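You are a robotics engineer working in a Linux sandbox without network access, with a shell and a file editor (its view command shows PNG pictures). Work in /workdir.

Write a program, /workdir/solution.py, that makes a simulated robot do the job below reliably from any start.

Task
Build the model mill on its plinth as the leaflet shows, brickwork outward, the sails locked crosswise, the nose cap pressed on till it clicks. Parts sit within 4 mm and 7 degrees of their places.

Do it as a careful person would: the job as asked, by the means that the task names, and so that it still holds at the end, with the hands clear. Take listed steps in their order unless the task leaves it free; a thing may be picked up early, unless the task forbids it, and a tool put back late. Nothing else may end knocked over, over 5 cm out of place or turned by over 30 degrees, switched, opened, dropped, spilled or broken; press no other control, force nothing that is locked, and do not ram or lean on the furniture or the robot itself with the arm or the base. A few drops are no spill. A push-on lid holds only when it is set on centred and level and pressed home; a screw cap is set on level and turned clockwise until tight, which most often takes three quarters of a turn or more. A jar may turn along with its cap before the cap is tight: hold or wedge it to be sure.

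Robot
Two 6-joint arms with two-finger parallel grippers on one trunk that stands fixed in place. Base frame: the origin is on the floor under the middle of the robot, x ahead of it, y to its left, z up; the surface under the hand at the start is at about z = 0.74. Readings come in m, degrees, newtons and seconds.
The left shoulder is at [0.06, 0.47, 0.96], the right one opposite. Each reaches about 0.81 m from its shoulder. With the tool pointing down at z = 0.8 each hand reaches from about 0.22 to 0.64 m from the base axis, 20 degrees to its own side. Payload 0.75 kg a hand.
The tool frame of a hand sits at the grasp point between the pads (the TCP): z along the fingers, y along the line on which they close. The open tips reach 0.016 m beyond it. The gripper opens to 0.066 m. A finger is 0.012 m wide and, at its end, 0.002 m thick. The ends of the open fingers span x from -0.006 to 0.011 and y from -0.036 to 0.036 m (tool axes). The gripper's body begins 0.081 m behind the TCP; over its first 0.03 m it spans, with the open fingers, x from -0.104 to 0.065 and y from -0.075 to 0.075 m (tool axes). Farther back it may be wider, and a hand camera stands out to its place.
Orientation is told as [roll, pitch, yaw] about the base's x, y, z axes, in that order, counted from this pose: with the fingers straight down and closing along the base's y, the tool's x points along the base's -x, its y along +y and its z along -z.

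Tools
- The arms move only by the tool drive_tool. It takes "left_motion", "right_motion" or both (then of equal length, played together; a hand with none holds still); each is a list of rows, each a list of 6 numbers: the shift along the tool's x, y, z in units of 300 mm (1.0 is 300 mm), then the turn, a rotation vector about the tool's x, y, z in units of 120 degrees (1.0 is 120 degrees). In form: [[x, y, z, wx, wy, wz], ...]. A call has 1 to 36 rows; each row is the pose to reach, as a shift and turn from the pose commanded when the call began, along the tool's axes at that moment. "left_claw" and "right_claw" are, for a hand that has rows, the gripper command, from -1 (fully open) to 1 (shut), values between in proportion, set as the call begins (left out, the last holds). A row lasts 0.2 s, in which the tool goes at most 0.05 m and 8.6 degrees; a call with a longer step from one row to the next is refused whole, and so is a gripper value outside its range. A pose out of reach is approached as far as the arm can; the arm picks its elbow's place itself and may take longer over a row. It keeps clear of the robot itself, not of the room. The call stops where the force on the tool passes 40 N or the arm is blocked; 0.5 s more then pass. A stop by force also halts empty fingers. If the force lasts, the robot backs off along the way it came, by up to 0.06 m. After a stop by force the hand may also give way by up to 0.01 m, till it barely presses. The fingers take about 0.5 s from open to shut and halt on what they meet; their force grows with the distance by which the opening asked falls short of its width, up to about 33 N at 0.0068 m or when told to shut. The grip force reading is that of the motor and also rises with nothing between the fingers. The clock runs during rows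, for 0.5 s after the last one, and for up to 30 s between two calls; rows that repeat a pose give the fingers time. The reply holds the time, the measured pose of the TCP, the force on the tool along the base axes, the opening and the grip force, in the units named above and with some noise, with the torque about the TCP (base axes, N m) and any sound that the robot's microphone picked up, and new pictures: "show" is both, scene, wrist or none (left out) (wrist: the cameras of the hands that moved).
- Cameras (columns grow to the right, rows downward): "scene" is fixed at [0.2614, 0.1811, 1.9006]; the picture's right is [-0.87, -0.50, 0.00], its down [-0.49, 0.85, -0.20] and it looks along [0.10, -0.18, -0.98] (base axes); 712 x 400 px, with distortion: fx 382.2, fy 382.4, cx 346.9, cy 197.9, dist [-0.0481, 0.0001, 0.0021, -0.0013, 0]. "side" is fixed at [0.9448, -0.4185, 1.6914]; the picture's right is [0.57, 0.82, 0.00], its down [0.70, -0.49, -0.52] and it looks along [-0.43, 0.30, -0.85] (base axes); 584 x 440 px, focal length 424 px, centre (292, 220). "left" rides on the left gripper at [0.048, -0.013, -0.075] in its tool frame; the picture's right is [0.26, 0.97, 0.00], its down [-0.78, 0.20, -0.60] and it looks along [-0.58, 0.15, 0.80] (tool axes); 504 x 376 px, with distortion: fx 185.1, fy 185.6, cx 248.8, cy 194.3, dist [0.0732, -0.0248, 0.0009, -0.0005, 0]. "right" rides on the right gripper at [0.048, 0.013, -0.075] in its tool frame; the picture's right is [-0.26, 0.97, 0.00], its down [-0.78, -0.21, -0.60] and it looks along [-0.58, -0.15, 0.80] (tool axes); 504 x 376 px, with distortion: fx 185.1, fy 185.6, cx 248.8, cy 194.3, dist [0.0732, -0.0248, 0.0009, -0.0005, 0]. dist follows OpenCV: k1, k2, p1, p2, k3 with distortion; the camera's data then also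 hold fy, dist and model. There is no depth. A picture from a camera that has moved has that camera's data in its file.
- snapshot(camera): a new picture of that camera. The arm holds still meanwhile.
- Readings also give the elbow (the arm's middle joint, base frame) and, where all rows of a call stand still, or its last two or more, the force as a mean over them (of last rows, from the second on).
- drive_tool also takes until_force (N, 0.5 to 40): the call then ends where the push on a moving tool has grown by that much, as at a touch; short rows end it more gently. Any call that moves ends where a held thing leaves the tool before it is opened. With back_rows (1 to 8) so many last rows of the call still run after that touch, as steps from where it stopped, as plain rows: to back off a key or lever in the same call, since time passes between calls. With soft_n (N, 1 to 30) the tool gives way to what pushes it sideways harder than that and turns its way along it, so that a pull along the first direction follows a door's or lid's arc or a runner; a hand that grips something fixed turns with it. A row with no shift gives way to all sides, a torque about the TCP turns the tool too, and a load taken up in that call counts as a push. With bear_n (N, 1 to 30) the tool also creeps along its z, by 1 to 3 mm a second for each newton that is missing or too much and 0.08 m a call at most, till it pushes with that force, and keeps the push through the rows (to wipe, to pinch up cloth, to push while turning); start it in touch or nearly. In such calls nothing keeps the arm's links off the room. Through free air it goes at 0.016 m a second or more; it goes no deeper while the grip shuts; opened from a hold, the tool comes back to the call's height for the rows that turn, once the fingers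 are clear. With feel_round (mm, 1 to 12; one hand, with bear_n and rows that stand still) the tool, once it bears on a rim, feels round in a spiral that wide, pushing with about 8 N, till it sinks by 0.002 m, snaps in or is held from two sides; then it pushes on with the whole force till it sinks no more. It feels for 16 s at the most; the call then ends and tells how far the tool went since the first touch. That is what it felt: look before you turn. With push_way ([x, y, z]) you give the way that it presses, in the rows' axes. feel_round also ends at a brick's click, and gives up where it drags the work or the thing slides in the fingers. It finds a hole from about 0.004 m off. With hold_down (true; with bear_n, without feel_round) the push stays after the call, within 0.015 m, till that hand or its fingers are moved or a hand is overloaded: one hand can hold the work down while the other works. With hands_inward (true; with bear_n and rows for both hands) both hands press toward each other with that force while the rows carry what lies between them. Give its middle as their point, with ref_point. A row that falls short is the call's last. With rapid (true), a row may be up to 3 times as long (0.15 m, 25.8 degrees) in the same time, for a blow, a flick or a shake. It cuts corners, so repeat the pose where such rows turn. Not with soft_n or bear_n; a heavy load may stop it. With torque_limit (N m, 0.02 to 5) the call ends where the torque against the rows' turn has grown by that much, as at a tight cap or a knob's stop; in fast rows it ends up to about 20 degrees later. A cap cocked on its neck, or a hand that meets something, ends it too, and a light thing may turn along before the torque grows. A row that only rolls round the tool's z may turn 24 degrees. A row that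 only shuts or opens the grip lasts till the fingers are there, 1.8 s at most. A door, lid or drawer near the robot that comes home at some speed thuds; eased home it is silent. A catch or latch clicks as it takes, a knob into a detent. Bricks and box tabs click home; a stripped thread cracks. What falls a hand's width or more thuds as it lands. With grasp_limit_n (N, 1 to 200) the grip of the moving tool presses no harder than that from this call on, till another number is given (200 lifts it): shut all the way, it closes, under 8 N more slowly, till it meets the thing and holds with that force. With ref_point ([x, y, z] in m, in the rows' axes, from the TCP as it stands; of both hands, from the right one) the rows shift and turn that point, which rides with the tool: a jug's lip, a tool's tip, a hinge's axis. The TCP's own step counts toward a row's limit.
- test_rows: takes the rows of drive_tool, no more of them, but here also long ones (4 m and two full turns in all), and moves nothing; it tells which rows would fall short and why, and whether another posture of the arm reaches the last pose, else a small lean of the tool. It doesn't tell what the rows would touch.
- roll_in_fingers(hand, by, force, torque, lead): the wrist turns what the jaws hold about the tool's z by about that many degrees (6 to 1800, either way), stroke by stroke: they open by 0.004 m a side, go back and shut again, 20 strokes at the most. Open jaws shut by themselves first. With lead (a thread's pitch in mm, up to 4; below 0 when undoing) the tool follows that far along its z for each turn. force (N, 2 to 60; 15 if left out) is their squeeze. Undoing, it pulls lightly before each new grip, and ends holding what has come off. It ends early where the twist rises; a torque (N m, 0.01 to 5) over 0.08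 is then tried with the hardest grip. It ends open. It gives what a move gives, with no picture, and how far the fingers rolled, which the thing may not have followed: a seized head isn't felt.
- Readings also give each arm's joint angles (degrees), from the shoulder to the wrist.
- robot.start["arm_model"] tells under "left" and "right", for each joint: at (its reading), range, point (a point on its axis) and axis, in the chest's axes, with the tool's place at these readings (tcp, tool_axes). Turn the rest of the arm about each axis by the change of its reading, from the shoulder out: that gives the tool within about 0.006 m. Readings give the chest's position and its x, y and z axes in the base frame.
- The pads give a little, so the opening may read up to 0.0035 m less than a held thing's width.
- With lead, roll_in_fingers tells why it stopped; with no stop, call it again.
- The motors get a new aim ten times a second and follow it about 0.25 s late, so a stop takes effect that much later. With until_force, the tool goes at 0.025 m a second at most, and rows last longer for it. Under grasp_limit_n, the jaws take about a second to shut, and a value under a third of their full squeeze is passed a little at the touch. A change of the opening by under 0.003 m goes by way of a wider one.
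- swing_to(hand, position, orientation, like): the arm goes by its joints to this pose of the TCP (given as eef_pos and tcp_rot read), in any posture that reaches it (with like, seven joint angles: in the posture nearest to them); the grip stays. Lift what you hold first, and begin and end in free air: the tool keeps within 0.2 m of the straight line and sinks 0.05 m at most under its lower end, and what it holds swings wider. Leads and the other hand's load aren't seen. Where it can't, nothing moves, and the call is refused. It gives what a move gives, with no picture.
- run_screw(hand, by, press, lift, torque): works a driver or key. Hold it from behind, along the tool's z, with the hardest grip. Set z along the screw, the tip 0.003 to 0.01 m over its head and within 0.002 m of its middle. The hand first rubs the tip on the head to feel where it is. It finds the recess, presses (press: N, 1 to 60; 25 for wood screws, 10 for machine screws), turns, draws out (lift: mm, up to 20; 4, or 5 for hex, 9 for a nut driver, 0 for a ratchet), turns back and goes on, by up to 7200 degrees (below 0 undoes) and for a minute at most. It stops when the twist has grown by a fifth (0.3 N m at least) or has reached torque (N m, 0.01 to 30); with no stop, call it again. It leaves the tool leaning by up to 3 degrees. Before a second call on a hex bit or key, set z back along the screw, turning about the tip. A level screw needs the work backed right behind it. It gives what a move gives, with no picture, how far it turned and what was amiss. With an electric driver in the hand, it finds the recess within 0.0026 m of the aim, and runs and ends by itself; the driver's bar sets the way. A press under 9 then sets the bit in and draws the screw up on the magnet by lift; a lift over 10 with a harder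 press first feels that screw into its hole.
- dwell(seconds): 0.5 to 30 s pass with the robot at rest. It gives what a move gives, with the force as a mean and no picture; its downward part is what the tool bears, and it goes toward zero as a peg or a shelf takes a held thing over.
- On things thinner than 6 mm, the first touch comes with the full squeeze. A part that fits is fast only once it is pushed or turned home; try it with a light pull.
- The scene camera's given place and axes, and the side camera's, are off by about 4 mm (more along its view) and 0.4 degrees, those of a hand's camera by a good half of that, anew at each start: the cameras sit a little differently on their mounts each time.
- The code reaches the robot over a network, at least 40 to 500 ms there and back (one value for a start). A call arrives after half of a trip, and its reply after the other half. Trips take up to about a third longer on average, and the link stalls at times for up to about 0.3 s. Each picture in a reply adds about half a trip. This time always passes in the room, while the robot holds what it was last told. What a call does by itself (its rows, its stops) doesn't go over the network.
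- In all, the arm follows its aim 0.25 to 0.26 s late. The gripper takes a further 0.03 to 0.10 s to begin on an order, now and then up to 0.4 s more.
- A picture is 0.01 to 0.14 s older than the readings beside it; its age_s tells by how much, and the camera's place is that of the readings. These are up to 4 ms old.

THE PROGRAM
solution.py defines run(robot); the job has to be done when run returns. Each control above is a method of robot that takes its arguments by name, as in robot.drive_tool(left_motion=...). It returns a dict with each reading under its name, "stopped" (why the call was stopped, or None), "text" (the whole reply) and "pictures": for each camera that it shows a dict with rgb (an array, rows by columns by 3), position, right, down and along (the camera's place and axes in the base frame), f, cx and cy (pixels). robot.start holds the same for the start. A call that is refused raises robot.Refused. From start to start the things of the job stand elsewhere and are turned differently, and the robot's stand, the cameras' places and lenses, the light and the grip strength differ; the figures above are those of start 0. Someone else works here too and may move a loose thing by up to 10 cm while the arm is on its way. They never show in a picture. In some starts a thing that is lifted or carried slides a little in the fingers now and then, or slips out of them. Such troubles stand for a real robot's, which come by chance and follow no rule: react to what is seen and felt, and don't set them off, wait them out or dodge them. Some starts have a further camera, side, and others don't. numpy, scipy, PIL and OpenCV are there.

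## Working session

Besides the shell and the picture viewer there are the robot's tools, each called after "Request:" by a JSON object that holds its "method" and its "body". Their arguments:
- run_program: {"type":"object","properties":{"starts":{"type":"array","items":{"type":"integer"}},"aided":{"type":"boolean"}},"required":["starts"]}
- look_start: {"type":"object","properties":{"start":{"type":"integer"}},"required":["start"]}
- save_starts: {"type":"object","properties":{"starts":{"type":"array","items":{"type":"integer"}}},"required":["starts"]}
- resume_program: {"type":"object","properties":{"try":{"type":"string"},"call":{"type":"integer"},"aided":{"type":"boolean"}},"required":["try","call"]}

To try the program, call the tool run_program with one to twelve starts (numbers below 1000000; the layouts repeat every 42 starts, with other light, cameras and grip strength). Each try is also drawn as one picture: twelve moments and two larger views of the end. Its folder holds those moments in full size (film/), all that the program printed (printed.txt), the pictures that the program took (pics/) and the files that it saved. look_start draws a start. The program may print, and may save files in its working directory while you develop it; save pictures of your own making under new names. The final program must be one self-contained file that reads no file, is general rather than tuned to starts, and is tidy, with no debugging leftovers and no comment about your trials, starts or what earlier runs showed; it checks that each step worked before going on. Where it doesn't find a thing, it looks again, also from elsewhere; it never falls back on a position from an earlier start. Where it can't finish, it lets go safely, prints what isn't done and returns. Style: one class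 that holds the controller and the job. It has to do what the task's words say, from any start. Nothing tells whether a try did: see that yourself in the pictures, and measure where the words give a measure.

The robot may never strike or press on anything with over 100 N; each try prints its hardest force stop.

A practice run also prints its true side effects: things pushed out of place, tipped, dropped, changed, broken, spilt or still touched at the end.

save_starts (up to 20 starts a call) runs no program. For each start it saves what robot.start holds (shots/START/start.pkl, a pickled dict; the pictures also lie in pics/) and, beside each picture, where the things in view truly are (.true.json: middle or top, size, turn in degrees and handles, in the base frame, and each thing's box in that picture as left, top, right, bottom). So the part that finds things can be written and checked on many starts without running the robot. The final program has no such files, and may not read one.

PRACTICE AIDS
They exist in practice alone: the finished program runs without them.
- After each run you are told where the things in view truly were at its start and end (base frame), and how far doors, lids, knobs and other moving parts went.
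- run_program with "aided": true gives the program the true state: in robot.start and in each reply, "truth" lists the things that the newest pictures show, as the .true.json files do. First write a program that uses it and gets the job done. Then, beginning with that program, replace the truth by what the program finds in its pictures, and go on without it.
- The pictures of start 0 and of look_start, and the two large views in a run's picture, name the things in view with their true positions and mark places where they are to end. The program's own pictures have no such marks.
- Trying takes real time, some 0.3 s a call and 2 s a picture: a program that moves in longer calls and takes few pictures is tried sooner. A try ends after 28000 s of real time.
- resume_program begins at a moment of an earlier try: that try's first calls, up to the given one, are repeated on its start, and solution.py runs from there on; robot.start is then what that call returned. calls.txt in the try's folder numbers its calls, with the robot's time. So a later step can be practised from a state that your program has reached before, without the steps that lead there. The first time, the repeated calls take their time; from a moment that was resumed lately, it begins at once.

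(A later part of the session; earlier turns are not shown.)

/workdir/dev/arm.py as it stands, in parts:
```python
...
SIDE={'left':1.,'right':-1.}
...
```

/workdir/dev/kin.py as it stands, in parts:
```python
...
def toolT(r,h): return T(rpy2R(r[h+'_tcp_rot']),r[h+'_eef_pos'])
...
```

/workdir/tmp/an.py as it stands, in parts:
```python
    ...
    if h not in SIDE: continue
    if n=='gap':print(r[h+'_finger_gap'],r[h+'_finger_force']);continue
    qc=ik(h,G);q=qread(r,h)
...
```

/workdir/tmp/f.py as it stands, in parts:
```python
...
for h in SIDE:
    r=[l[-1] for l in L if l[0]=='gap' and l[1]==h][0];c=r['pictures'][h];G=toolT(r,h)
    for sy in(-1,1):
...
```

View /workdir/tmp/a.png

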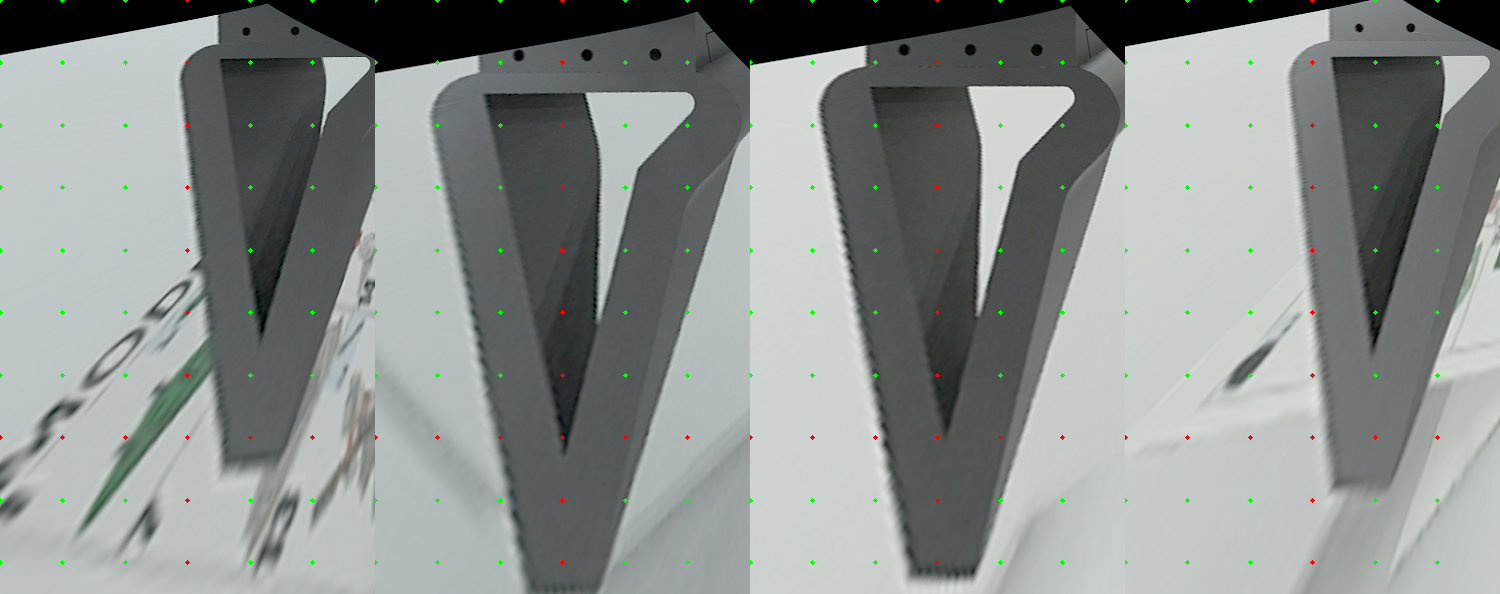

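```bash
mkdir -p /workdir/src; cd /workdir; cat > src/a_geometry.py <<'E'
"""Builds the model mill with two arms, guided by matching models of the parts to the pictures."""
import itertools
from types import SimpleNamespace as Record

import cv2
import numpy as np
from scipy.spatial import ConvexHull, cKDTree
from scipy.spatial.transform import Rotation

MM = 0.001
DEG = np.pi / 180
X, Y, Z = np.eye(3)


# ---------------------------------------------------------------- poses

def rotation(vector):
    return Rotation.from_rotvec(vector).as_matrix()


def pose(at=(0, 0, 0), turn=(0, 0, 0)):
    """A 4 x 4 pose from a position and a rotation vector or matrix."""
    result = np.eye(4)
    result[:3, :3] = turn if np.ndim(turn) == 2 else cv2.Rodrigues(np.array(turn, float))[0]
    result[:3, 3] = at
    return result


def place(x=0, y=0, z=0, yaw=0):
    """A pose from millimetres and degrees."""
    return pose(np.array([x, y, z]) * MM, Z * yaw * DEG)


def inverse(frame):
    return pose(-frame[:3, 3] @ frame[:3, :3], frame[:3, :3].T)


def carry(frame, points):
    return points @ frame[:3, :3].T + frame[:3, 3]


def shifted(frame, by):
    return pose(frame[:3, 3] + by, frame[:3, :3])


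def nudged(frame, twist):
    """The frame after a small shift and turn in its own axes."""
    return frame @ pose(twist[:3], twist[3:])


def twist_between(start, end):
    step = inverse(start) @ end
    return np.r_[step[:3, 3], Rotation.from_matrix(step[:3, :3]).as_rotvec()]


def apart(first, second):
    """Distance and angle between two poses."""
    twist = twist_between(first, second)
    return np.linalg.norm(twist[:3]), np.linalg.norm(twist[3:])


def adjoint(frame):
    """Maps a twist in the frame's axes to one in its parent's."""
    x, y, z = frame[:3, 3]
    result = np.zeros((6, 6))
    result[:3, :3] = result[3:, 3:] = frame[:3, :3]
    result[:3, 3:] = np.array([[0, -z, y], [z, 0, -x], [-y, x, 0]]) @ frame[:3, :3]
    return result


def unit(vectors):
    return vectors / np.maximum(np.linalg.norm(vectors, axis=-1, keepdims=True), 1e-12)


def spread(shift_mm, turn_deg):
    """Standard deviations of a twist; each argument is one number or three."""
    return np.r_[np.ones(3) * shift_mm * MM, np.ones(3) * turn_deg * DEG]


# ---------------------------------------------------------------- shapes (given in millimetres)

SHARP, ROUND, DRAWN = range(3)


def span(extent):
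    return extent if np.ndim(extent) else (-extent / 2, extent / 2)


def box(x, y, z):
    """Corners of a box; each extent is a (low, high) pair or a centred length."""
    return np.array(list(itertools.product(span(x), span(y), span(z))), float)


def prism(outline, axis, extent):
    return np.vstack([np.insert(np.array(outline, float), axis, end, axis=1) for end in span(extent)])


def circle(across, z, sides=16):
    angles = (np.arange(sides) + 0.5) * 2 * np.pi / sides
    radius = across / 2 / np.cos(np.pi / sides)
    return np.c_[radius * np.cos(angles), radius * np.sin(angles), np.full(sides, z)]


def turned(*levels, sides=16):
    """Corners of a convex body of revolution from (width, height) levels."""
    return np.vstack([circle(across, z, sides) for across, z in levels])


def rectangle(first, second, axis, level):
    (a, b), (c, d) = span(first), span(second)
    return np.insert(np.array([[a, c], [b, c], [b, d], [a, d]], float), axis, level, axis=1)


def moved(points, x=0, y=0, yaw=0):
    return points @ rotation(Z * yaw * DEG).T + [x, y, 0]


def mirrored(half):
    return list(half) + [(-a, b) for a, b in half if a]


def hull_of(corners):
    """Face planes of a convex solid, and its edges as (corner, corner, normal, normal)."""
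    hull = ConvexHull(corners)
    planes = hull.equations[np.unique(hull.equations.round(5) + 0.0, axis=0, return_index=True)[1]]
    edges = []
    for face, neighbours in enumerate(hull.neighbors):
        for other in neighbours[neighbours > face]:
            first, second = hull.equations[[face, other], :3]
            if first @ second < 0.9995:
                edges.append((*np.intersect1d(hull.simplices[face], hull.simplices[other]), first, second))
    return planes, edges, hull.simplices


def depth_outside(planes, points):
    """For each point, about how far it is outside the nearest solid (negative inside)."""
    heights = points @ planes[..., :3].reshape(-1, 3).T + planes[..., 3].ravel()
    return heights.reshape(len(points), *planes.shape[:2]).max(2).min(1)


def skin_of(triangles, pitch):
    """Points that cover the triangles at about the given pitch."""
    points = []
    for a, b, c in triangles:
        count = int(max(np.linalg.norm(side) for side in (a - b, b - c, c - a)) / pitch * 1.5) + 1
        u, v = np.nonzero(np.add.outer(np.arange(count + 1), np.arange(count + 1)) <= count)
        points.append(a + np.outer(u / count, b - a) + np.outer(v / count, c - a))
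    points = np.vstack(points)
    return points[np.unique(np.round(points / pitch), axis=0, return_index=True)[1]]


def shape(solids, marks=(), pitch=2.0):
    """A model from convex solids and from outlines (corners, outward normal) drawn on them."""
    corners, planes, lines, triangles = [], [], [], []
    for solid in solids:
        faces, edges, facets = hull_of(solid * MM)
        lines += [(a + len(corners), b + len(corners), n, m, ROUND if n @ m > 0.85 else SHARP) for a, b, n, m in edges]
        planes.append(faces)
        triangles += list(solid[facets] * MM)
        corners += list(solid * MM)
    solid_corners = np.array(corners)
    for outline, normal in marks:
        ring = np.arange(len(outline)) + len(corners)
        lines += [(a, b, normal, normal, DRAWN) for a, b in zip(ring, np.roll(ring, 1))]
        corners += list(outline * MM)
    corners = np.array(corners)
    planes = np.array([np.resize(faces, (max(map(len, planes)), 4)) for faces in planes])
    start, end, first, second, kind = map(np.array, zip(*lines))
    length = np.linalg.norm(corners[end] - corners[start], axis=1)
    counts = np.maximum(np.round(length / (pitch * MM)), 1).astype(int)
    line = np.repeat(np.arange(len(lines)), counts)
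    share = np.concatenate([(np.arange(count) + 0.5) / count for count in counts])[:, None]
    start, end, first, second, kind = start[line], end[line], first[line], second[line], kind[line]
    points = corners[start] * (1 - share) + corners[end] * share
    exposed = np.ones(len(points), bool)
    for normal, other in ((first, second), (second, first)):
        inward = unit(normal * np.sum(normal * other, 1, keepdims=True) - other)
        exposed &= depth_outside(planes, points + (0.2 * normal + 0.1 * inward) * MM) > 0
    keep = exposed | (kind == DRAWN)
    low, high = solid_corners.min(0), solid_corners.max(0)
    centre = (low + high) / 2
    return Record(planes=planes, corners=solid_corners, triangles=triangles, centre=centre,
                  radius=np.linalg.norm(solid_corners - centre, axis=1).max(), low=low, high=high,
                  allcorners=corners, source=(start[keep], end[keep], share[keep]),  # DEV
                  points=points[keep], along=unit(corners[end] - corners[start])[keep],
                  step=(length / counts)[line][keep], first=first[keep], second=second[keep], kind=kind[keep])


def hides(model, frame, eye, points):
    """Which of the points the model, at that pose, hides from the eye."""
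    back = inverse(frame)
    eye, points = carry(back, eye), carry(back, points)
    rays = points - eye
    with np.errstate(divide="ignore", invalid="ignore"):
        a, b = (model.low - eye) / rays, (model.high - eye) / rays
        near = np.nonzero(np.maximum(np.minimum(a, b).max(1), 0) < np.minimum(np.maximum(a, b).min(1), 1))[0]
        normals = model.planes[..., :3].reshape(-1, 3)
        heights = (normals @ eye + model.planes[..., 3].ravel() + 0.12 * MM).astype(np.float32)
        rates = (rays[near] @ normals.T).astype(np.float32)
        times = (-heights / rates).reshape(len(near), *model.planes.shape[:2])
    entering = rates.reshape(times.shape) < 0
    hidden = np.zeros(len(points), bool)
    hidden[near] = (np.where(entering, times, 0).max(2) < np.where(entering, 1, times).min(2)).any(1)
    return hidden


E
cat > src/c_pictures.py <<'E'
# ---------------------------------------------------------------- pictures

DIRECTIONS = 8
CONTRAST = np.array([[0.33, 0.34, 0.33], [0.8, -0.8, 0], [0.4, 0.4, -0.8]], np.float32)


def view_of(picture):
    """A picture with its lens, as brightness and two colour differences."""
    rgb = np.asarray(picture["rgb"], np.float32)
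    return Record(rgb=rgb, image=rgb @ CONTRAST.T, size=np.array(rgb.shape[1::-1]), distances=None, tints={},
                  focal=np.array([picture["f"], picture.get("fy", picture["f"])]),
                  centre=np.array([picture["cx"], picture["cy"]]) + PIXEL_ORIGIN,
                  distortion=np.array(picture.get("dist", np.zeros(5)), float))


def project(view, points):
    """Pixels of points given in the camera's axes; those out of sight land far outside."""
    depth = np.maximum(points[..., 2], 1e-4)
    x, y = points[..., 0] / depth, points[..., 1] / depth
    k1, k2, p1, p2, _ = view.distortion
    square = np.minimum(x * x + y * y, 3.2)
    gain = 1 + k1 * square + k2 * square * square
    x, y = np.clip(x, -4, 4), np.clip(y, -4, 4)
    bent = [x * gain + 2 * p1 * x * y + p2 * (square + 2 * x * x), y * gain + p1 * (square + 2 * y * y) + 2 * p2 * x * y]
    return np.stack(bent, -1) * view.focal + view.centre


def in_picture(view, pixels, border=3):
    return ((pixels > border) & (pixels < view.size - 1 - border)).all(-1)


def sample(image, pixels, method=cv2.INTER_LINEAR):
    grid = pixels.reshape(len(pixels), -1, 2).astype(np.float32)
    values = cv2.remap(image, grid, None, method, borderMode=cv2.BORDER_REPLICATE)
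    return values.reshape(pixels.shape[:-1] + image.shape[2:])


def visible_edges(view, model, frame, blockers=(), most=260):
    """Points on the model's edges that the camera sees; poses are in the camera's axes."""
    eye = inverse(frame)[:3, 3]
    sight = unit(eye - model.points)
    first, second = np.sum(model.first * sight, 1), np.sum(model.second * sight, 1)
    outline = (first > 0) != (second > 0)
    facing = np.minimum(first, second)
    chosen = np.nonzero(outline | (model.kind == SHARP) & (facing > 0.1) | (model.kind == DRAWN) & (facing > 0.25))[0]
    points = carry(frame, model.points[chosen])
    pixels = project(view, points)
    seen = in_picture(view, pixels) & (points[:, 2] > 0.01)
    for other, at in [(model, frame), *blockers]:
        if seen.any():
            seen[seen] = ~hides(other, at, np.zeros(3), points[seen])
    chosen, points, pixels = chosen[seen], points[seen], pixels[seen]
    stride = project(view, points + model.along[chosen] @ frame[:3, :3].T * model.step[chosen, None]) - pixels
    lengths = np.linalg.norm(stride, axis=1)
    gap = max(2.5, lengths.sum() / most)
    few = np.nonzero(np.diff(np.floor(np.r_[0, np.cumsum(lengths)] / gap)))[0]
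    chosen, points, pixels = chosen[few], points[few], pixels[few]
    normals = unit(stride[few])[:, ::-1] * [1, -1]
    outward = (model.first[chosen] + model.second[chosen]) @ frame[:3, :3].T
    normals[np.sum((project(view, points + outward * 1e-4) - pixels) * normals, 1) < 0] *= -1
    return Record(points=model.points[chosen], pixels=pixels, normals=normals, outline=outline[chosen],
                  chosen=chosen,  # DEV
                  crease=~outline[chosen] & (model.kind[chosen] == SHARP), length=lengths.sum())


def edge_rates(view, edges, frame):
    """Pixels by which each edge point moves along its normal for a twist of the model."""
    points = carry(frame, edges.points)
    pixels = project(view, points)
    slope = np.stack([np.sum((project(view, points + axis * 1e-6) - pixels) * edges.normals, 1) * 1e6
                      for axis in frame[:3, :3].T], 1)
    return np.c_[slope, np.cross(edges.points, slope)]


def find_edges(view, edges, reach, tint=None):
    """The three best steps in colour along each edge point's normal: offsets (pixels) and qualities."""
    offsets = np.arange(-2 * reach - 3, 2 * reach + 4) / 2
    across = edges.pixels[:, None] + offsets[:, None] * edges.normals[:, None]
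    along = edges.normals[:, None, ::-1] * [1, -1]
    profile = sum(sample(view.image, across + along * side, cv2.INTER_CUBIC) for side in (-1, 0, 1)) / 3
    steps = np.linalg.norm(profile[:, 3:] + profile[:, 2:-1] - profile[:, 1:-2] - profile[:, :-3], axis=2) / 2
    before, here, after = steps[:, :-2], steps[:, 1:-1], steps[:, 2:]
    peak = (here > before) & (here >= after) & (here > 1.6)
    where = offsets[2:-3] + 0.25 + 0.25 * (before - after) / np.minimum(before - 2 * here + after, -1e-6) * peak
    strength = here / (profile[:, 2:-3, 0] + 25)
    quality = peak * strength ** 2 / (strength ** 2 + np.where(edges.crease, 0.035, 0.06)[:, None] ** 2)
    if tint is not None:
        inside = sample(tint, edges.pixels[:, None] + (where[..., None] - 1.6) * edges.normals[:, None])
        quality = quality * np.where((edges.outline | edges.crease)[:, None], 0.12 + 0.88 * inside, 1)
    best = np.argsort(-quality * np.exp(-0.5 * (where / reach) ** 2), axis=1)[:, :3]
    return np.take_along_axis(where, best, 1), np.take_along_axis(quality, best, 1)


def edge_distances(view):
    """For each direction and pixel, the distance to the nearest edge that faces that way."""
    if view.distances is None:
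        smooth = cv2.GaussianBlur(view.image, (0, 0), 0.6)
        dx, dy = (cv2.Scharr(smooth, -1, *order, scale=1 / 32) for order in ((1, 0), (0, 1)))
        xx, yy, xy = (dx * dx).sum(2), (dy * dy).sum(2), (dx * dy).sum(2)
        angle = 0.5 * np.arctan2(2 * xy, xx - yy)
        size = np.sqrt(xx + yy)
        thin = cv2.Canny(*[(20 * size * part(angle)).astype(np.int16) for part in (np.cos, np.sin)], 25, 40, L2gradient=True)
        edge = (thin > 0) & (size > 0.024 * (smooth[..., 0] + 25))
        turns = angle * DIRECTIONS / np.pi
        facing = [np.abs((turns - k + DIRECTIONS / 2) % DIRECTIONS - DIRECTIONS / 2) < 0.95 for k in range(DIRECTIONS)]
        view.distances = np.stack([cv2.distanceTransform(np.uint8(~(edge & way)), cv2.DIST_L2, 3) for way in facing])
    return view.distances


def look_up(view, maps, pixels, *layer):
    column, row = np.moveaxis(np.clip(np.rint(pixels), 0, view.size - 1).astype(int), -1, 0)
    return maps[(*layer, row, column)]


def edge_support(view, edges, pixels, tolerance, tint=None):
    """How well (0 to 1) the picture bears out each edge point if it lay at the given pixels."""
    direction = np.rint(np.arctan2(edges.normals[:, 1], edges.normals[:, 0]) * DIRECTIONS / np.pi).astype(int) % DIRECTIONS
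    support = np.maximum(1 - look_up(view, edge_distances(view), pixels, direction) / tolerance, 0)
    if tint is not None:
        inside = look_up(view, tint, pixels - edges.normals * (1 + 0.25 * tolerance))
        support = support * np.where(edges.outline | edges.crease, 0.15 + 0.85 * inside, 1)
    return support


PIXEL_ORIGIN = 0.0
E
cat > dev/dims.py <<'E'
import sys,os,json
exec(open('/workdir/src/a_geometry.py').read());exec(open('/workdir/src/c_pictures.py').read())
DIM=json.load(open('/workdir/dev/dims.json')) if os.path.exists('/workdir/dev/dims.json') else {}
INIT={}
def build(name,D):
    def d(k,v):
        k=k if '.' in k else name.rstrip('0123456789')+'.'+k
        INIT[k]=v;return D.get(k,v)
    four=range(0,360,90)
    n=name.rstrip('0123456789')
    if n=='board':
        S=[box((d('x0',-170),d('x1',170)),(d('y0',-420),d('y1',420)),(-11,0))]
        S+=[moved(box(d('wl',44),d('ww',15),(0,d('wh',12))),-100,165+50*i,-30) for i in range(4)]
        S+=[moved(box(d('rl',52),d('rw',13),(0,d('rh',10))),-90,-255-45*i) for i in range(4)]
        S+=[moved(box(d('ox',26),d('oy',40),(0,d('oh',13))),140,60),moved(box(d('fx',14),d('fy',34),(0,d('fh',12))),140,-45)]
        S+=[moved(box(d('sx',24),d('sy',30),(0,d('sh',11))),d('spx',-100),d('spy',385))]
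        S+=[moved(box((d('st0',76),d('st1',86)),d('stl',100),(0,d('sth',8))),yaw=a) for a in four]
        S+=[moved(box(d('bx',30),d('by',8),(0,d('bh',12))),d('bpx',40),y) for y in(d('bpy',-260),d('bpy2',-360))]
        S+=[moved(turned((d('pd',5.5),0),(d('pd',5.5),d('ph',8))),x,y) for x,y in((d('p1x',120),d('p1y',-310)),(d('p2x',-120),d('p2y',50)),(d('p2x',-120),d('p3y',-50)))]
        return S,[(rectangle((d('l0',-160),d('l1',-140)),d('lw',110),2,0.3),Z)]
    if n=='plinth':
        S=[box(d('w',150),d('w',150),(-d('h',16),0))]+[moved(box((d('p0',36),d('p1',43)),(d('p0',36),d('p1',43)),(0,d('ph',35))),yaw=a) for a in four]
        M=[(moved(rectangle((d('s0',35.5),d('s1',42.5)),d('sl',34),2,0),yaw=a),Z) for a in four]
        M+=[(rectangle((d('k0',-62),d('k1',-49)),d('kw',20),2,0),Z),(rectangle((d('b0',-74),d('b1',-62)),d('bw',28),2,0.2),Z)]
        return S,M
    if n=='wall':
        S=[box(d('l',71),d('t',6),(0,d('h',50))),box(d('tl',32),6,(d('h',50)-61,0))]
        if name=='wall2':M=[(rectangle(d('dw',22),(d('d0',8),d('d1',40)),1,-3),-Y)]
        else:M=[(rectangle(d('ww',24),(d('w0',18),d('w1',38)),1,-3),-Y)]
        return S,M
    if n=='rail':
        l=d('l',108);t=d('t',4);h=d('h',23);w=d('pw',5)
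        S=[box(l,t,(0,d('b',5))),box(l,t,(d('u',19),h)),box(d('tl',40),t,(h-32,0))]
        S+=[moved(box(w,t,(d('b',5),d('u',19))),(l-w)/8*k) for k in range(-4,5)]
        return S,[]
    if n=='deck':
        p=d('p',24);h=d('ph',16);c=d('pc',1);t=d('t',10)
        S=[box(d('w',132),d('w',132),(-t,0)),np.vstack([box(p,p,(0,h-d('pcz',1.5))),box(p-2*c,p-2*c,(1,h))]),box(d('u',70),d('u',70),(h-34,-t))]
        return S,[(moved(rectangle((d('s0',55.5),d('s1',60.5)),d('sl',42),2,0),yaw=a),Z) for a in four]
    if n in('wide','medium','narrow'):
        w={'wide':58,'medium':52,'narrow':46}[n];p=d('st.p',24);h=d('st.h',40);c=d('st.pc',1);a,b=d('a',w),d('b',w-6);H=d('st.H',55)
        S=[turned((a,0),(b,h),sides=8),np.vstack([box(p,p,(h,H-d('st.pcz',1.5))),box(p-2*c,p-2*c,(h+1,H))])]
        r=rectangle(d('st.ww',7),(d('st.w0',16),d('st.w1',27)),0,0);r[:,0]=(a+(b-a)*r[:,2]/h)/2+.3
        return S,[(moved(r,yaw=a),moved(X,yaw=a)) for a in four]
    if n=='head':
        h=d('h',32);l=d('l',50)/2
        rod=turned((d('sd',6),-l),(d('sd',6),-d('se',85)+2),(d('sd',6)-2,-d('se',85)))[:,[2,0,1]]+[0,0,d('sz',22)]
        S=[box(2*l,d('w',40),(0,h)),box((l,d('te',66)),d('tw',12),(d('t0',14),d('t1',28))),rod]
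        return S,[(rectangle(d('kl',24),d('kw',11),2,h),Z),(rectangle((d('f0',37),d('f1',61)),d('fw',5),2,d('t1',28)),Z)]
    if n=='roof':
        h=d('h',27)
        S=[prism(mirrored([(d('w',23),0),(d('w',23),d('z1',4)),(d('w2',12),d('z2',21)),(0,h)]),0,d('l',54)),box(d('tl',22),d('tw',10),(h-39,0))]
        return S,[]
    if n=='fantail':
        t=d('t',4);h=d('h',36)
        S=[prism(mirrored([(d('w0',11),d('z0',2)),(d('w1',18.5),d('z1',11)),(d('w1',18.5),d('z2',25)),(d('w3',7.7),h)]),1,t),box(d('tl',22),t,(h-47,d('z0',2)))]
        return S,[]
    if n=='step':
        h=d('h',15);w=d('w',32)
        S=[box((-14,14),w,(0,d('h1',7))),box((d('x1',-2),14),w,(d('h1',7),h)),box((d('p0',-5),d('p1',7)),d('pw',19),(h-25,0))]
        return S,[]
    if n in('dark','light'):
        w=d('sail.w',8);t=d('sail.t',6);g=d('sail.g',8.5);L=d('sail.L',90);e=d('sail.e',3);et=d('sail.et',3);k=d('sail.k',25)
        arm=np.vstack([box((g,k),2*w,2*t),box((L-.01,L),2*e,2*et)[4:]])
        s=1 if n=='light' else -1
        cloth=box((d('sail.c0',28),d('sail.c1',88)),(2,d('sail.cw',26)),(d('sail.cz0',-1),d('sail.cz1',1)))
        hh=d('hub',16);hd=d('sail.hd',15)
        S=[arm,moved(arm,yaw=180),cloth,moved(cloth,yaw=180),box(2*g,2*w,sorted((d('nz',0),s*d('mz',6)))),turned((hd,s*5),(hd,s*hh))]
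        return S,[(circle(d('sail.hole',7.5),s*hh),s*Z),(circle(d('sail.hole',7.5),d('nz',0)),-s*Z)]
    if n=='ring':
        w=d('d',16);h=d('h',12);c=d('c',1)
        return [turned((w-2*c,0),(w,c),(w,h-c),(w-2*c,h))],[(circle(d('hole',7.5),h),Z),(circle(d('hole',7.5),0),-Z)]
    if n=='cap':
        w=d('d',18);h=d('h',22)
        return [turned((w,0),(w,d('h1',17)),(d('d2',14),d('h2',20.5)),(d('d3',7),h))],[]
    if n=='finger':
        a,b=d('a',-3),d('b',7);zt=d('zt',16);y=d('y',0);y2=d('y2',0)
        def P(x,z,t): return [(x,y+(y2-y)*(16-z)/70,z),(x,t,z)]
        S=[np.array(P(a,zt,d('t0',2.5))+P(b,zt,d('t0',2.5))+P(d('c',20),-41,d('t1',14))+P(d('e',-16.5),-53.5,d('t2',16))+P(10,-53.5,16)),
           np.array(P(d('c',20),-41,d('t3',19))+P(d('f',28),-51,d('t3',19))+P(27,-58,d('t3',19))+P(22,-61,d('t3',19))+P(-12,-61,16)+P(d('e',-16.5),-53.6,16)),
           box((-9,22),(y2,20),(-81,-61))]
        M=[(np.array([P(d('i0',-8.7),d('i1',-57.3),0)[0],P(d('i2',2.5),d('i3',-5),0)[0],P(d('i4',13.5),-46,0)[0],P(d('i5',21.3),-54.6,0)[0],P(20.3,d('i1',-57.3),0)[0]]),-Y)]
        if name=='finger1': S=[s*[1,-1,1] for s in S];M=[(m*[1,-1,1],-n) for m,n in M]
        return S,M
def corners(name,D):
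    S,M=build(name,D);return np.vstack(S+[m for m,_ in M])*MM
NAMES=['board','plinth']+[f'wall{i}' for i in range(4)]+[f'rail{i}' for i in range(4)]+'deck wide medium narrow head roof fantail step dark light ring cap finger0 finger1'.split()
def models(D): return {n:shape(*build(n,D),pitch=4 if n=='board' else 1.5) for n in NAMES}
def draw(view,scene,sc=3,crop=None,dots=False):
    o=cv2.resize((255*(view.rgb[...,::-1]/255)**.75).astype(np.uint8),None,fx=sc,fy=sc,interpolation=cv2.INTER_CUBIC)
    for i,(m,f) in enumerate(scene):
        e=visible_edges(view,m,f,scene[:i]+scene[i+1:],most=2000)
        for p,ol in zip(e.pixels,e.outline):cv2.circle(o,tuple(np.rint(((p+.5)*sc-.5)*16).astype(int).tolist()),14,(255,0,255) if ol else (255,255,0),-1,cv2.LINE_AA,4)
    if crop:o=o[int(crop[1]*sc):int(crop[3]*sc),int(crop[0]*sc):int(crop[2]*sc)]
    return o
def montage(I,cols,out):
    h=max(i.shape[0] for i in I);w=max(i.shape[1] for i in I);O=np.zeros((h*((len(I)+cols-1)//cols),w*cols,3),np.uint8)
    for k,i in enumerate(I):O[k//cols*h:k//cols*h+i.shape[0],k%cols*w:k%cols*w+i.shape[1]]=i
    cv2.imwrite(out,O)
E
cat > dev/ba0.py <<'E'
from dims import *
import arm as A, pickle
M=models(DIM)
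B=place(420,0,751)
P={'board':B,'plinth':B@place(z=16),'deck':place(561,372,769,84),'wide':place(536,134,751,-166),'medium':place(319,-123,751,-173),'narrow':place(447,184,751,-112),
'head':place(469,-150,751),'roof':place(560,60,764,90),'fantail':place(560,-45,763,90),'step':place(393,355,761,77),
'dark':place(615,-312,767,30),'light':place(455,-320,769,-83),'ring':place(318,-215,751),'cap':place(340,45,751)}
for i in range(4):P[f'wall{i}']=place(320,165+50*i,763,-30);P[f'rail{i}']=place(330,-255-45*i,761)
pics=[]
L=pickle.load(open('/workdir/runs/008_start513/log.pkl','rb'))
for i in list(range(56,89)): n,h,G,r=L[i];pics.append(dict(name=f'{n}_r{i}',start=513,h=h,r=r,cmd=G))
for s in(513,345,471,177):
    L=pickle.load(open(f'/workdir/runs/009_start{s}/log.pkl','rb'))
    for i,(n,h,G,_,r) in enumerate(L):
        if h in A.SIDE and h in r['pictures']:pics.append(dict(name=f'{n}_{i}',start=s,h=h,r=r,cmd=G))
MOUNT={h:pose([.048,-.0125*A.SIDE[h],-.0745],v) for h,v in(('left',[-.54422,-.41922,1.26466]),('right',[-.44807,-.58357,1.75934]))}
rng=np.random.default_rng(0)
for p in pics:
    h=p['h'];v=view_of(p['r']['pictures'][h]);C=A.toolT(p['r'],h)@MOUNT[h];p['C0']=C;g=p['r'][h+'_finger_gap']/2
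    F=[(M['finger0'],inverse(MOUNT[h])@pose(Y*g)),(M['finger1'],inverse(MOUNT[h])@pose(-Y*g))]
    sig=spread(5,2.5)
    for tol,n in((10,1500),(7,600),(5,600),(3,600),(2,400)):
        sc=[(M[k],inverse(C)@P[k]) for k in P]
        E=[visible_edges(v,m,f,sc[:i]+sc[i+1:]+F,most=40) for i,(m,f) in enumerate(sc)]
        pts=np.vstack([carry(f,e.points) for e,(m,f) in zip(E,sc)]);e=Record(normals=np.vstack([e.normals for e in E]))
        w=np.concatenate([np.full(len(e.points),np.sqrt(e.length/max(len(e.points),1))) for e in E])
        tw=rng.normal(size=(n,6))*sig if np.ndim(sig)==1 else rng.multivariate_normal(np.zeros(6),sig,n);tw[0]=0
        s=edge_support(v,e,project(v,(pts[None]-tw[:,None,:3])@rotation(tw[:,3:])),tol)@w/w.sum()
        b=np.argsort(-s)[:20];m=tw[b[:3]].mean(0) if tol<10 else tw[b[0]];sig=np.cov(tw[b].T)*.8;C=nudged(C,m)
    p['C']=C;t=twist_between(p['C0'],C);p['s']=s[b[0]]
    if p['start']==513 and len(p['name'])%2:print(p['name'],(t[:3]*1e3).round(1),(t[3:]/DEG).round(1),s[b[0]].round(2))
pickle.dump((pics,P,{(s,h):MOUNT[h] for s in(513,345,471,177) for h in MOUNT}),open('/workdir/tmp/ba.pkl','wb'))
E
cat > dev/show.py <<'E'
from dims import *
import pickle
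pics,P,MT=pickle.load(open('/workdir/tmp/ba.pkl','rb'));M=models(DIM);I=[]
sc=float(sys.argv[1]);cols=int(sys.argv[2]);crop=eval(sys.argv[3])
for a in sys.argv[4:]:
    a,s=(a.split(':')+['513'])[:2]
    p=[p for p in pics if p['name'].endswith('_'+a) and p['start']==int(s)][0];h=p['h'];v=view_of(p['r']['pictures'][h]);g=p['r'][h+'_finger_gap']/2;m=inverse(MT[p['start'],h])
    I.append(draw(v,[(M[k],inverse(p['C'])@P[k]) for k in P]+[(M['finger0'],m@pose(Y*g)),(M['finger1'],m@pose(-Y*g))],sc,crop)[::-1,::-1])
montage(I,cols,'/workdir/tmp/a.png')
E
cd dev; export OMP_NUM_THREADS=1; time python3 ba0.py; python3 show.py 1.5 2 None 8 24 r57 r74
```

```text
fantail_r60 [ 3.2  2.3 -5.6] [ 1.1 -1.5  3.9] 0.39
fantail_r61 [-0.5  4.1  1.5] [ 1.  -0.4  5.6] 0.36
fantail_r62 [ 0.2  3.  -3.5] [-0.5 -1.7  5.8] 0.39
sailA_r74 [-6.3 -0.3  4. ] [-2.1  1.7  4.8] 0.33
sailA_r75 [-4.7  8.  -5. ] [ 0.6 -1.1  3.7] 0.31
sailA_r76 [-3.   1.9 -1.1] [-1.2 -2.4  2.4] 0.42
sailA_r77 [ 2.1 -1.4 -2.3] [ 0.5 -1.8  3. ] 0.45
sailA_r78 [-0.2  1.3  0.7] [-0.3  0.5  3.1] 0.37
sailB_r79 [-3.9  1.3 -9.1] [ 0.3 -2.4  2.4] 0.48
sailB_r80 [ -3.1  -0.9 -15.6] [-1.4 -0.5  3.7] 0.48
sailB_r81 [ 7.5 -2.6 -3.8] [-1.6 -2.9  2.8] 0.46
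sailB_r82 [-11.    5.7  -5.6] [-0.2  0.5  3.2] 0.43
cap_r86 [ 5.3  0.2 -5.9] [ 1.  -1.4  3.7] 0.4
cap_r87 [-9.1  7.7 -8.2] [2.6 0.8 3.7] 0.34
cap_r88 [ 1.8  0.8 -2.3] [-1.3 -0.5  3.9] 0.4
plinthfront_9 [ 3.6 -1.3 -0.4] [-1.3 -1.8  3.9] 0.41
roof_10 [-1.8  5.3  1.6] [3.5 0.1 3.7] 0.38
roof_11 [ 4.7  0.9 -1.3] [ 2.  -4.2  0.6] 0.37
wide_12 [-1.   1.  -2.4] [-0.  -0.2  4.1] 0.44
wide_13 [4.3 1.1 0.8] [ 1.8 -3.2  3.1] 0.49
wide_14 [ 0.4  0.1 -1.9] [ 1.8 -1.9  3.4] 0.42
narrow_15 [-1.   3.1 -2.4] [ 0.5 -0.5  4.6] 0.52
narrow_16 [ 0.1 -0.3 -2.7] [ 0.7 -1.7  4.7] 0.44
narrow_17 [ 1.1  1.1 -2.4] [ 1.5 -2.3  3.7] 0.46
deck_18 [-8.1 -3.1 -3.4] [-1.1  1.4  6.5] 0.58
deck_19 [-1.4  5.6 -0.4] [ 3.1 -2.3  4.4] 0.54
deck_20 [ 1.5  2.1 -3.4] [ 1.9 -2.6  3. ] 0.43
step_21 [ 0.4 -0.7 -2.9] [-0.6 -1.3  4.7] 0.66
step_22 [ 0.3  0.1 -2.5] [ 0.9 -2.7  4. ] 0.55
step_23 [ 1.8  1.8 -3. ] [ 1.6 -3.   3.6] 0.51
wall_24 [ 1.1 -2.  -1. ] [-1.5 -1.1  4.5] 0.56
wall_25 [ 2.1 -0.5 -1.9] [ 0.2 -2.3  4.4] 0.52
wall_26 [-0.2 -1.3 -3.2] [-1.7 -3.   2.4] 0.55
step_31 [ 2.8 -1.4 -3.3] [-0.5 -1.1  4.1] 0.4
step_33 [ 5.5 -3.2 -4.5] [-0.9 -1.6  4.1] 0.4
step_35 [ 2.1  0.9 -1.8] [ 0.6 -1.2  4.2] 0.4
step_37 [ 5.5 -0.4 -2.7] [ 0.1 -1.5  3.8] 0.39
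step_39 [ 2.5 -1.5 -2.8] [-0.2 -1.   3.9] 0.4
step_42 [-4.1 -0.  -1.9] [-0.8  0.2  5.1] 0.6
step_44 [-1.7 -0.6 -1.7] [-1.1 -0.2  4.7] 0.61
step_46 [ 2.  -1.  -2.2] [-1.2 -1.1  4.1] 0.61
step_48 [-0.  -0.6 -1.7] [-1.1 -0.6  4.5] 0.58
step_50 [ 1.7 -0.8 -2.3] [-1.  -1.1  4.5] 0.55
step_55 [ 1.7  2.6 -3.7] [-0.6 -0.6  3.6] 0.41
step_57 [ 4.5 -1.8 -2.2] [-1.1 -0.7  4.2] 0.43
step_59 [ 5.8 -1.5 -1.6] [-0.9 -0.7  4.1] 0.43
step_61 [ 2.9  2.5 -3.6] [-0.4 -0.6  3.6] 0.45
step_63 [ 3.7  2.5 -3.6] [-0.4 -0.7  3.7] 0.42
step_66 [ 2.4 -4.  -8.3] [-1.5 -0.6  4.1] 0.48
step_68 [ 0.2 -4.1 -7.4] [-1.4 -0.3  4.6] 0.5
step_70 [-0.7  1.2 -4.1] [ 0.5 -0.2  4.5] 0.48
step_72 [-0.1 -2.7 -7.6] [-1.2 -0.2  4.6] 0.49
step_74 [ 0.8 -0.4 -7. ] [-0.7 -0.4  4.5] 0.47
real	1m44.438s
user	1m39.721s
sys	0m4.488s
```

View /workdir/tmp/a.png

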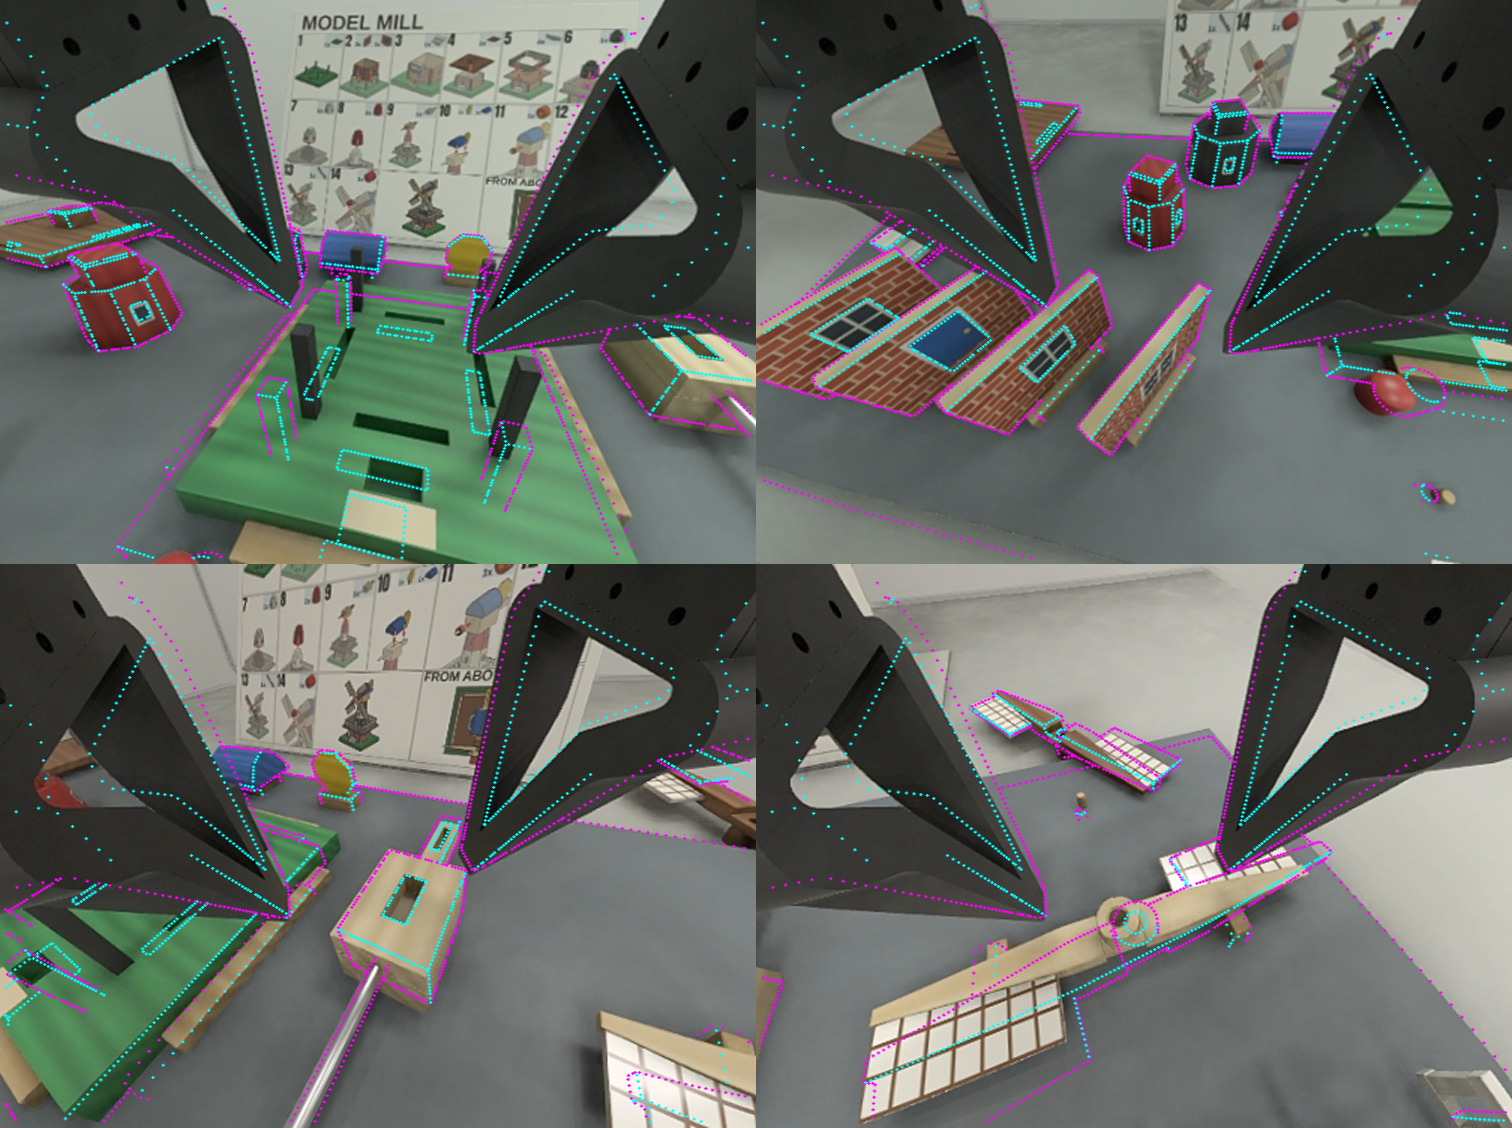

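```bash
cd /workdir; python3 - <<'E'
s=open('src/c_pictures.py').read()
s=s.replace('''    for other, at in [(model, frame), *blockers]:
        if seen.any():
            seen[seen] = ~hides(other, at, np.zeros(3), points[seen])
''','''    blockers = [(model, frame), *blockers]
    centres = np.array([carry(at, other.centre) for other, at in blockers])
    nearest = np.clip(unit(points) @ centres.T, 0, np.linalg.norm(points, axis=1, keepdims=True))
    passing = np.linalg.norm(unit(points)[:, None] * nearest[..., None] - centres, axis=2)
    for (other, at), distance in zip(blockers, passing.T):
        doubt = seen & (distance < other.radius)
        if doubt.any():
            seen[doubt] = ~hides(other, at, np.zeros(3), points[doubt])
''')
open('src/c_pictures.py','w').write(s)
E
cat > dev/ba.py <<'E'
from dims import *
import pickle
def run(active,sched,starts=(513,),free_dims=True,fn='/workdir/tmp/ba.pkl',psig={},fixed=(),quiet=False):
    pics,P,MT=pickle.load(open(fn,'rb'));models(DIM)
    use=[p for p in pics if p['start'] in starts]
    for p in use:p['v']=view_of(p['r']['pictures'][p['h']])
    P0={k:v.copy() for k,v in P.items()};D0={k:DIM.get(k,INIT[k]) for k in INIT}
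    FIX={'wall.l':71,'rail.l':108,'deck.w':132,'st.H':55}
    for reach,s in sched:
        M=models(DIM);keys=list(INIT);dV={}
        for n in active:
            c=corners(n,DIM);dV[n]={}
            for j,k in enumerate(keys):
                if k.split('.')[0] not in(n.rstrip('0123456789'),'st','sail'):continue
                g=(corners(n,{**DIM,k:DIM.get(k,INIT[k])+1e-3})-c)*1e3
                if np.abs(g).max()>0 and k not in FIX and k not in fixed and free_dims:dV[n][j]=g
        nd=len(keys);ix={k:nd+6*i for i,k in enumerate(list(P)+list(MT)+list(range(len(use))))};N=nd+6*len(ix)
        H=np.zeros((N,N));b=np.zeros(N);st={n:[] for n in active}
        def prior(k,e,sg): i=np.arange(6)+ix[k];H[i,i]+=1/sg**2;b[i]+=e/sg**2
        for j,k in enumerate(keys):H[j,j]+=1/2**2;b[j]+=(D0[k]-DIM.get(k,INIT[k]))/2**2
        for k in P:prior(k,twist_between(P[k],P0[k]),psig.get(k,spread(.1,.15)))
        for k in MT:prior(k,np.zeros(6),spread(2,.3))
        off={k:np.median([twist_between(p['C0'],p['C']) for p in use if (p['start'],p['h'])==k]or[np.zeros(6)],0) for k in MT}
        for i,p in enumerate(use):
            h=p['h'];mk=(p['start'],h);v=p['v'];g=p['r'][h+'_finger_gap']/2;m=inverse(MT[mk])
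            prior(i,twist_between(p['C'],nudged(p['C0'],off[mk])),spread(3,1))
            sc={k:(M[k],inverse(p['C'])@P[k]) for k in P};sc['finger0']=(M['finger0'],m@pose(Y*g));sc['finger1']=(M['finger1'],m@pose(-Y*g))
            p['H']=np.zeros((6,6));p['w']={}
            for n in active:
                mod,f=sc[n];e=visible_edges(v,mod,f,[sc[k] for k in sc if k!=n],most=400)
                if len(e.points)<8:continue
                d,q=find_edges(v,e,reach);w=q*np.exp(-.5*(d/s)**2);w=w/(w.sum(1,keepdims=True)+.15);W=w.sum(1);r=(w*d).sum(1)/(W+1e-9)
                J=edge_rates(v,e,f);a,bb,sh=[x[e.chosen] for x in mod.source]
                Jd=[np.sum((g_[a]*(1-sh)+g_[bb]*sh)*J[:,:3],1) for g_ in dV[n].values()]
                Jc=-J@adjoint(inverse(f));R6=np.arange(6)
                if n.startswith('finger'):JJ=np.column_stack([Jc]+Jd);I=np.r_[ix[mk]+R6,list(dV[n])].astype(int)
                else:JJ=np.column_stack([J,Jc]+Jd);I=np.r_[ix[n]+R6,ix[i]+R6,list(dV[n])].astype(int);p['H']+=Jc.T@(Jc*W[:,None])
                k=W/max(s,.7)**2*.3*np.where(e.crease,.4,1)
                H[np.ix_(I,I)]+=JJ.T@(JJ*k[:,None]);b[I]+=JJ.T@(k*r);st[n].append((len(W),W.sum(),(W*r*r).sum()));p['w'][n]=(len(W),W.mean())
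        x=np.linalg.solve(H,b)*1.4
        for j,k in enumerate(keys):DIM[k]=round(DIM.get(k,INIT[k])+x[j],3)
        for k in P:P[k]=nudged(P[k],x[ix[k]:ix[k]+6])
        for k in MT:MT[k]=nudged(MT[k],x[ix[k]:ix[k]+6])
        for i,p in enumerate(use):p['C']=nudged(p['C'],x[ix[i]:ix[i]+6])
    print(' '.join(f'{n}:{(t:=np.sum(st[n],0))[1]/t[0]:.2f}/{np.sqrt(t[2]/t[1]):.2f}' for n in active if st[n]))
    sd=np.sqrt(np.diag(np.linalg.inv(H)))
    if not quiet:
      last=None
      for j,k in enumerate(keys):
        if any(j in dV[n] for n in active):
            a,c=k.split('.')
            print(('' if a==last else '\n'+a+': ')+f'{c}={DIM[k]:.1f}'+('?' if sd[j]>.5 else ''),end=' ');last=a
      print()
    for k in active:
        if k in psig:print(k,(P[k][:3,3]*1e3).round(1),Rotation.from_matrix(P[k][:3,:3]).as_euler('xyz',degrees=True).round(1))
    for p in use:del p['v']
    pickle.dump((pics,P,MT),open(fn,'wb'));json.dump(DIM,open('/workdir/dev/dims.json','w'))
def getpic(pics,a):
    a,s=(a.split(':')+['513'])[:2];return [p for p in pics if p['name'].endswith('_'+a) and p['start']==int(s)][0]
def ortho(p,F,xr,yr,res,grid=10):
    v=view_of(p['r']['pictures'][p['h']]);Xs,Ys=np.meshgrid(np.arange(xr[1],xr[0],-res),np.arange(yr[1],yr[0],-res),indexing='ij')
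    uv=project(v,carry(inverse(p['C'])@F,np.stack([Xs,Ys,Xs*0],-1)*MM));o=sample(v.rgb,uv,cv2.INTER_CUBIC)*in_picture(v,uv)[...,None]
    o=(255*(np.clip(o,0,255)[...,::-1]/255)**.75).astype(np.uint8).copy()
    for x in range(xr[0]//grid*grid,xr[1],grid):
        for y in range(yr[0]//grid*grid,yr[1],grid):cv2.circle(o,(int((yr[1]-y)/res),int((xr[1]-x)/res)),1,(0,0,255) if x%50==0 and y%50==0 else(0,255,255),-1)
    return o
E
cd dev; export OMP_NUM_THREADS=1; time python3 -c "
from ba import *
run([n for n in NAMES if n not in('board','plinth','dark','light','ring','cap','head')],[(8,4),(6,3),(6,2),(4,1.5),(4,1),(3,.8)])
pics,P,MT=pickle.load(open('/workdir/tmp/ba.pkl','rb'))
montage([ortho(getpic(pics,a),place(420,0,767),(-100,100),(-100,100),.4) for a in('6','7','8','31','33','55')],3,'../tmp/a.png')
"
```

```text
wall0:0.84/0.34 wall1:0.84/0.34 wall2:0.84/0.33 wall3:0.85/0.31 rail0:0.79/0.41 rail1:0.80/0.40 rail2:0.80/0.38 rail3:0.81/0.36 deck:0.84/0.33 wide:0.84/0.33 medium:0.83/0.34 narrow:0.81/0.41 roof:0.79/0.37 fantail:0.81/0.44 step:0.83/0.37 finger0:0.49/0.64 finger1:0.69/0.50

wall: t=6.0 h=49.2 tl=32.0? ww=22.3 w0=15.8 w1=36.8 dw=21.2 d0=9.2 d1=42.1 
rail: t=3.8 h=23.0 pw=5.0 b=2.3 u=22.2 tl=40.0? 
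deck: p=24.0 ph=17.8 pc=1.1 t=7.8 pcz=2.6? u=70.0? s0=57.0 s1=61.2 sl=40.9 
st: p=23.9 h=37.4 pc=0.5 
wide: a=57.4 b=51.9 
st: pcz=2.6? ww=6.5 w0=13.5 w1=24.3 
medium: a=51.3 b=46.1 
narrow: a=45.5 b=39.9 
roof: h=27.7 w=22.8 z1=9.4 w2=14.7 z2=21.3 l=53.9 tl=22.0? tw=10.0? 
fantail: t=3.7 h=36.5 w0=11.5 z0=0.1 w1=18.4 z1=11.8? z2=25.9 w3=8.1 tl=21.9? 
step: h=14.6 w=31.6 h1=7.4 x1=-1.9 p0=-5.1? p1=5.3? pw=19.0? 
finger: a=1.1 b=10.5 zt=10.5 y=-2.6 y2=0.9 t0=-0.6 c=21.1 t1=19.3 e=-17.6 t2=16.0? t3=18.9? f=29.8 i0=-9.5 i1=-57.6 i2=5.1 i3=-6.4 i4=13.6 i5=21.4 
real	0m27.849s
user	0m26.786s
sys	0m0.858s
```

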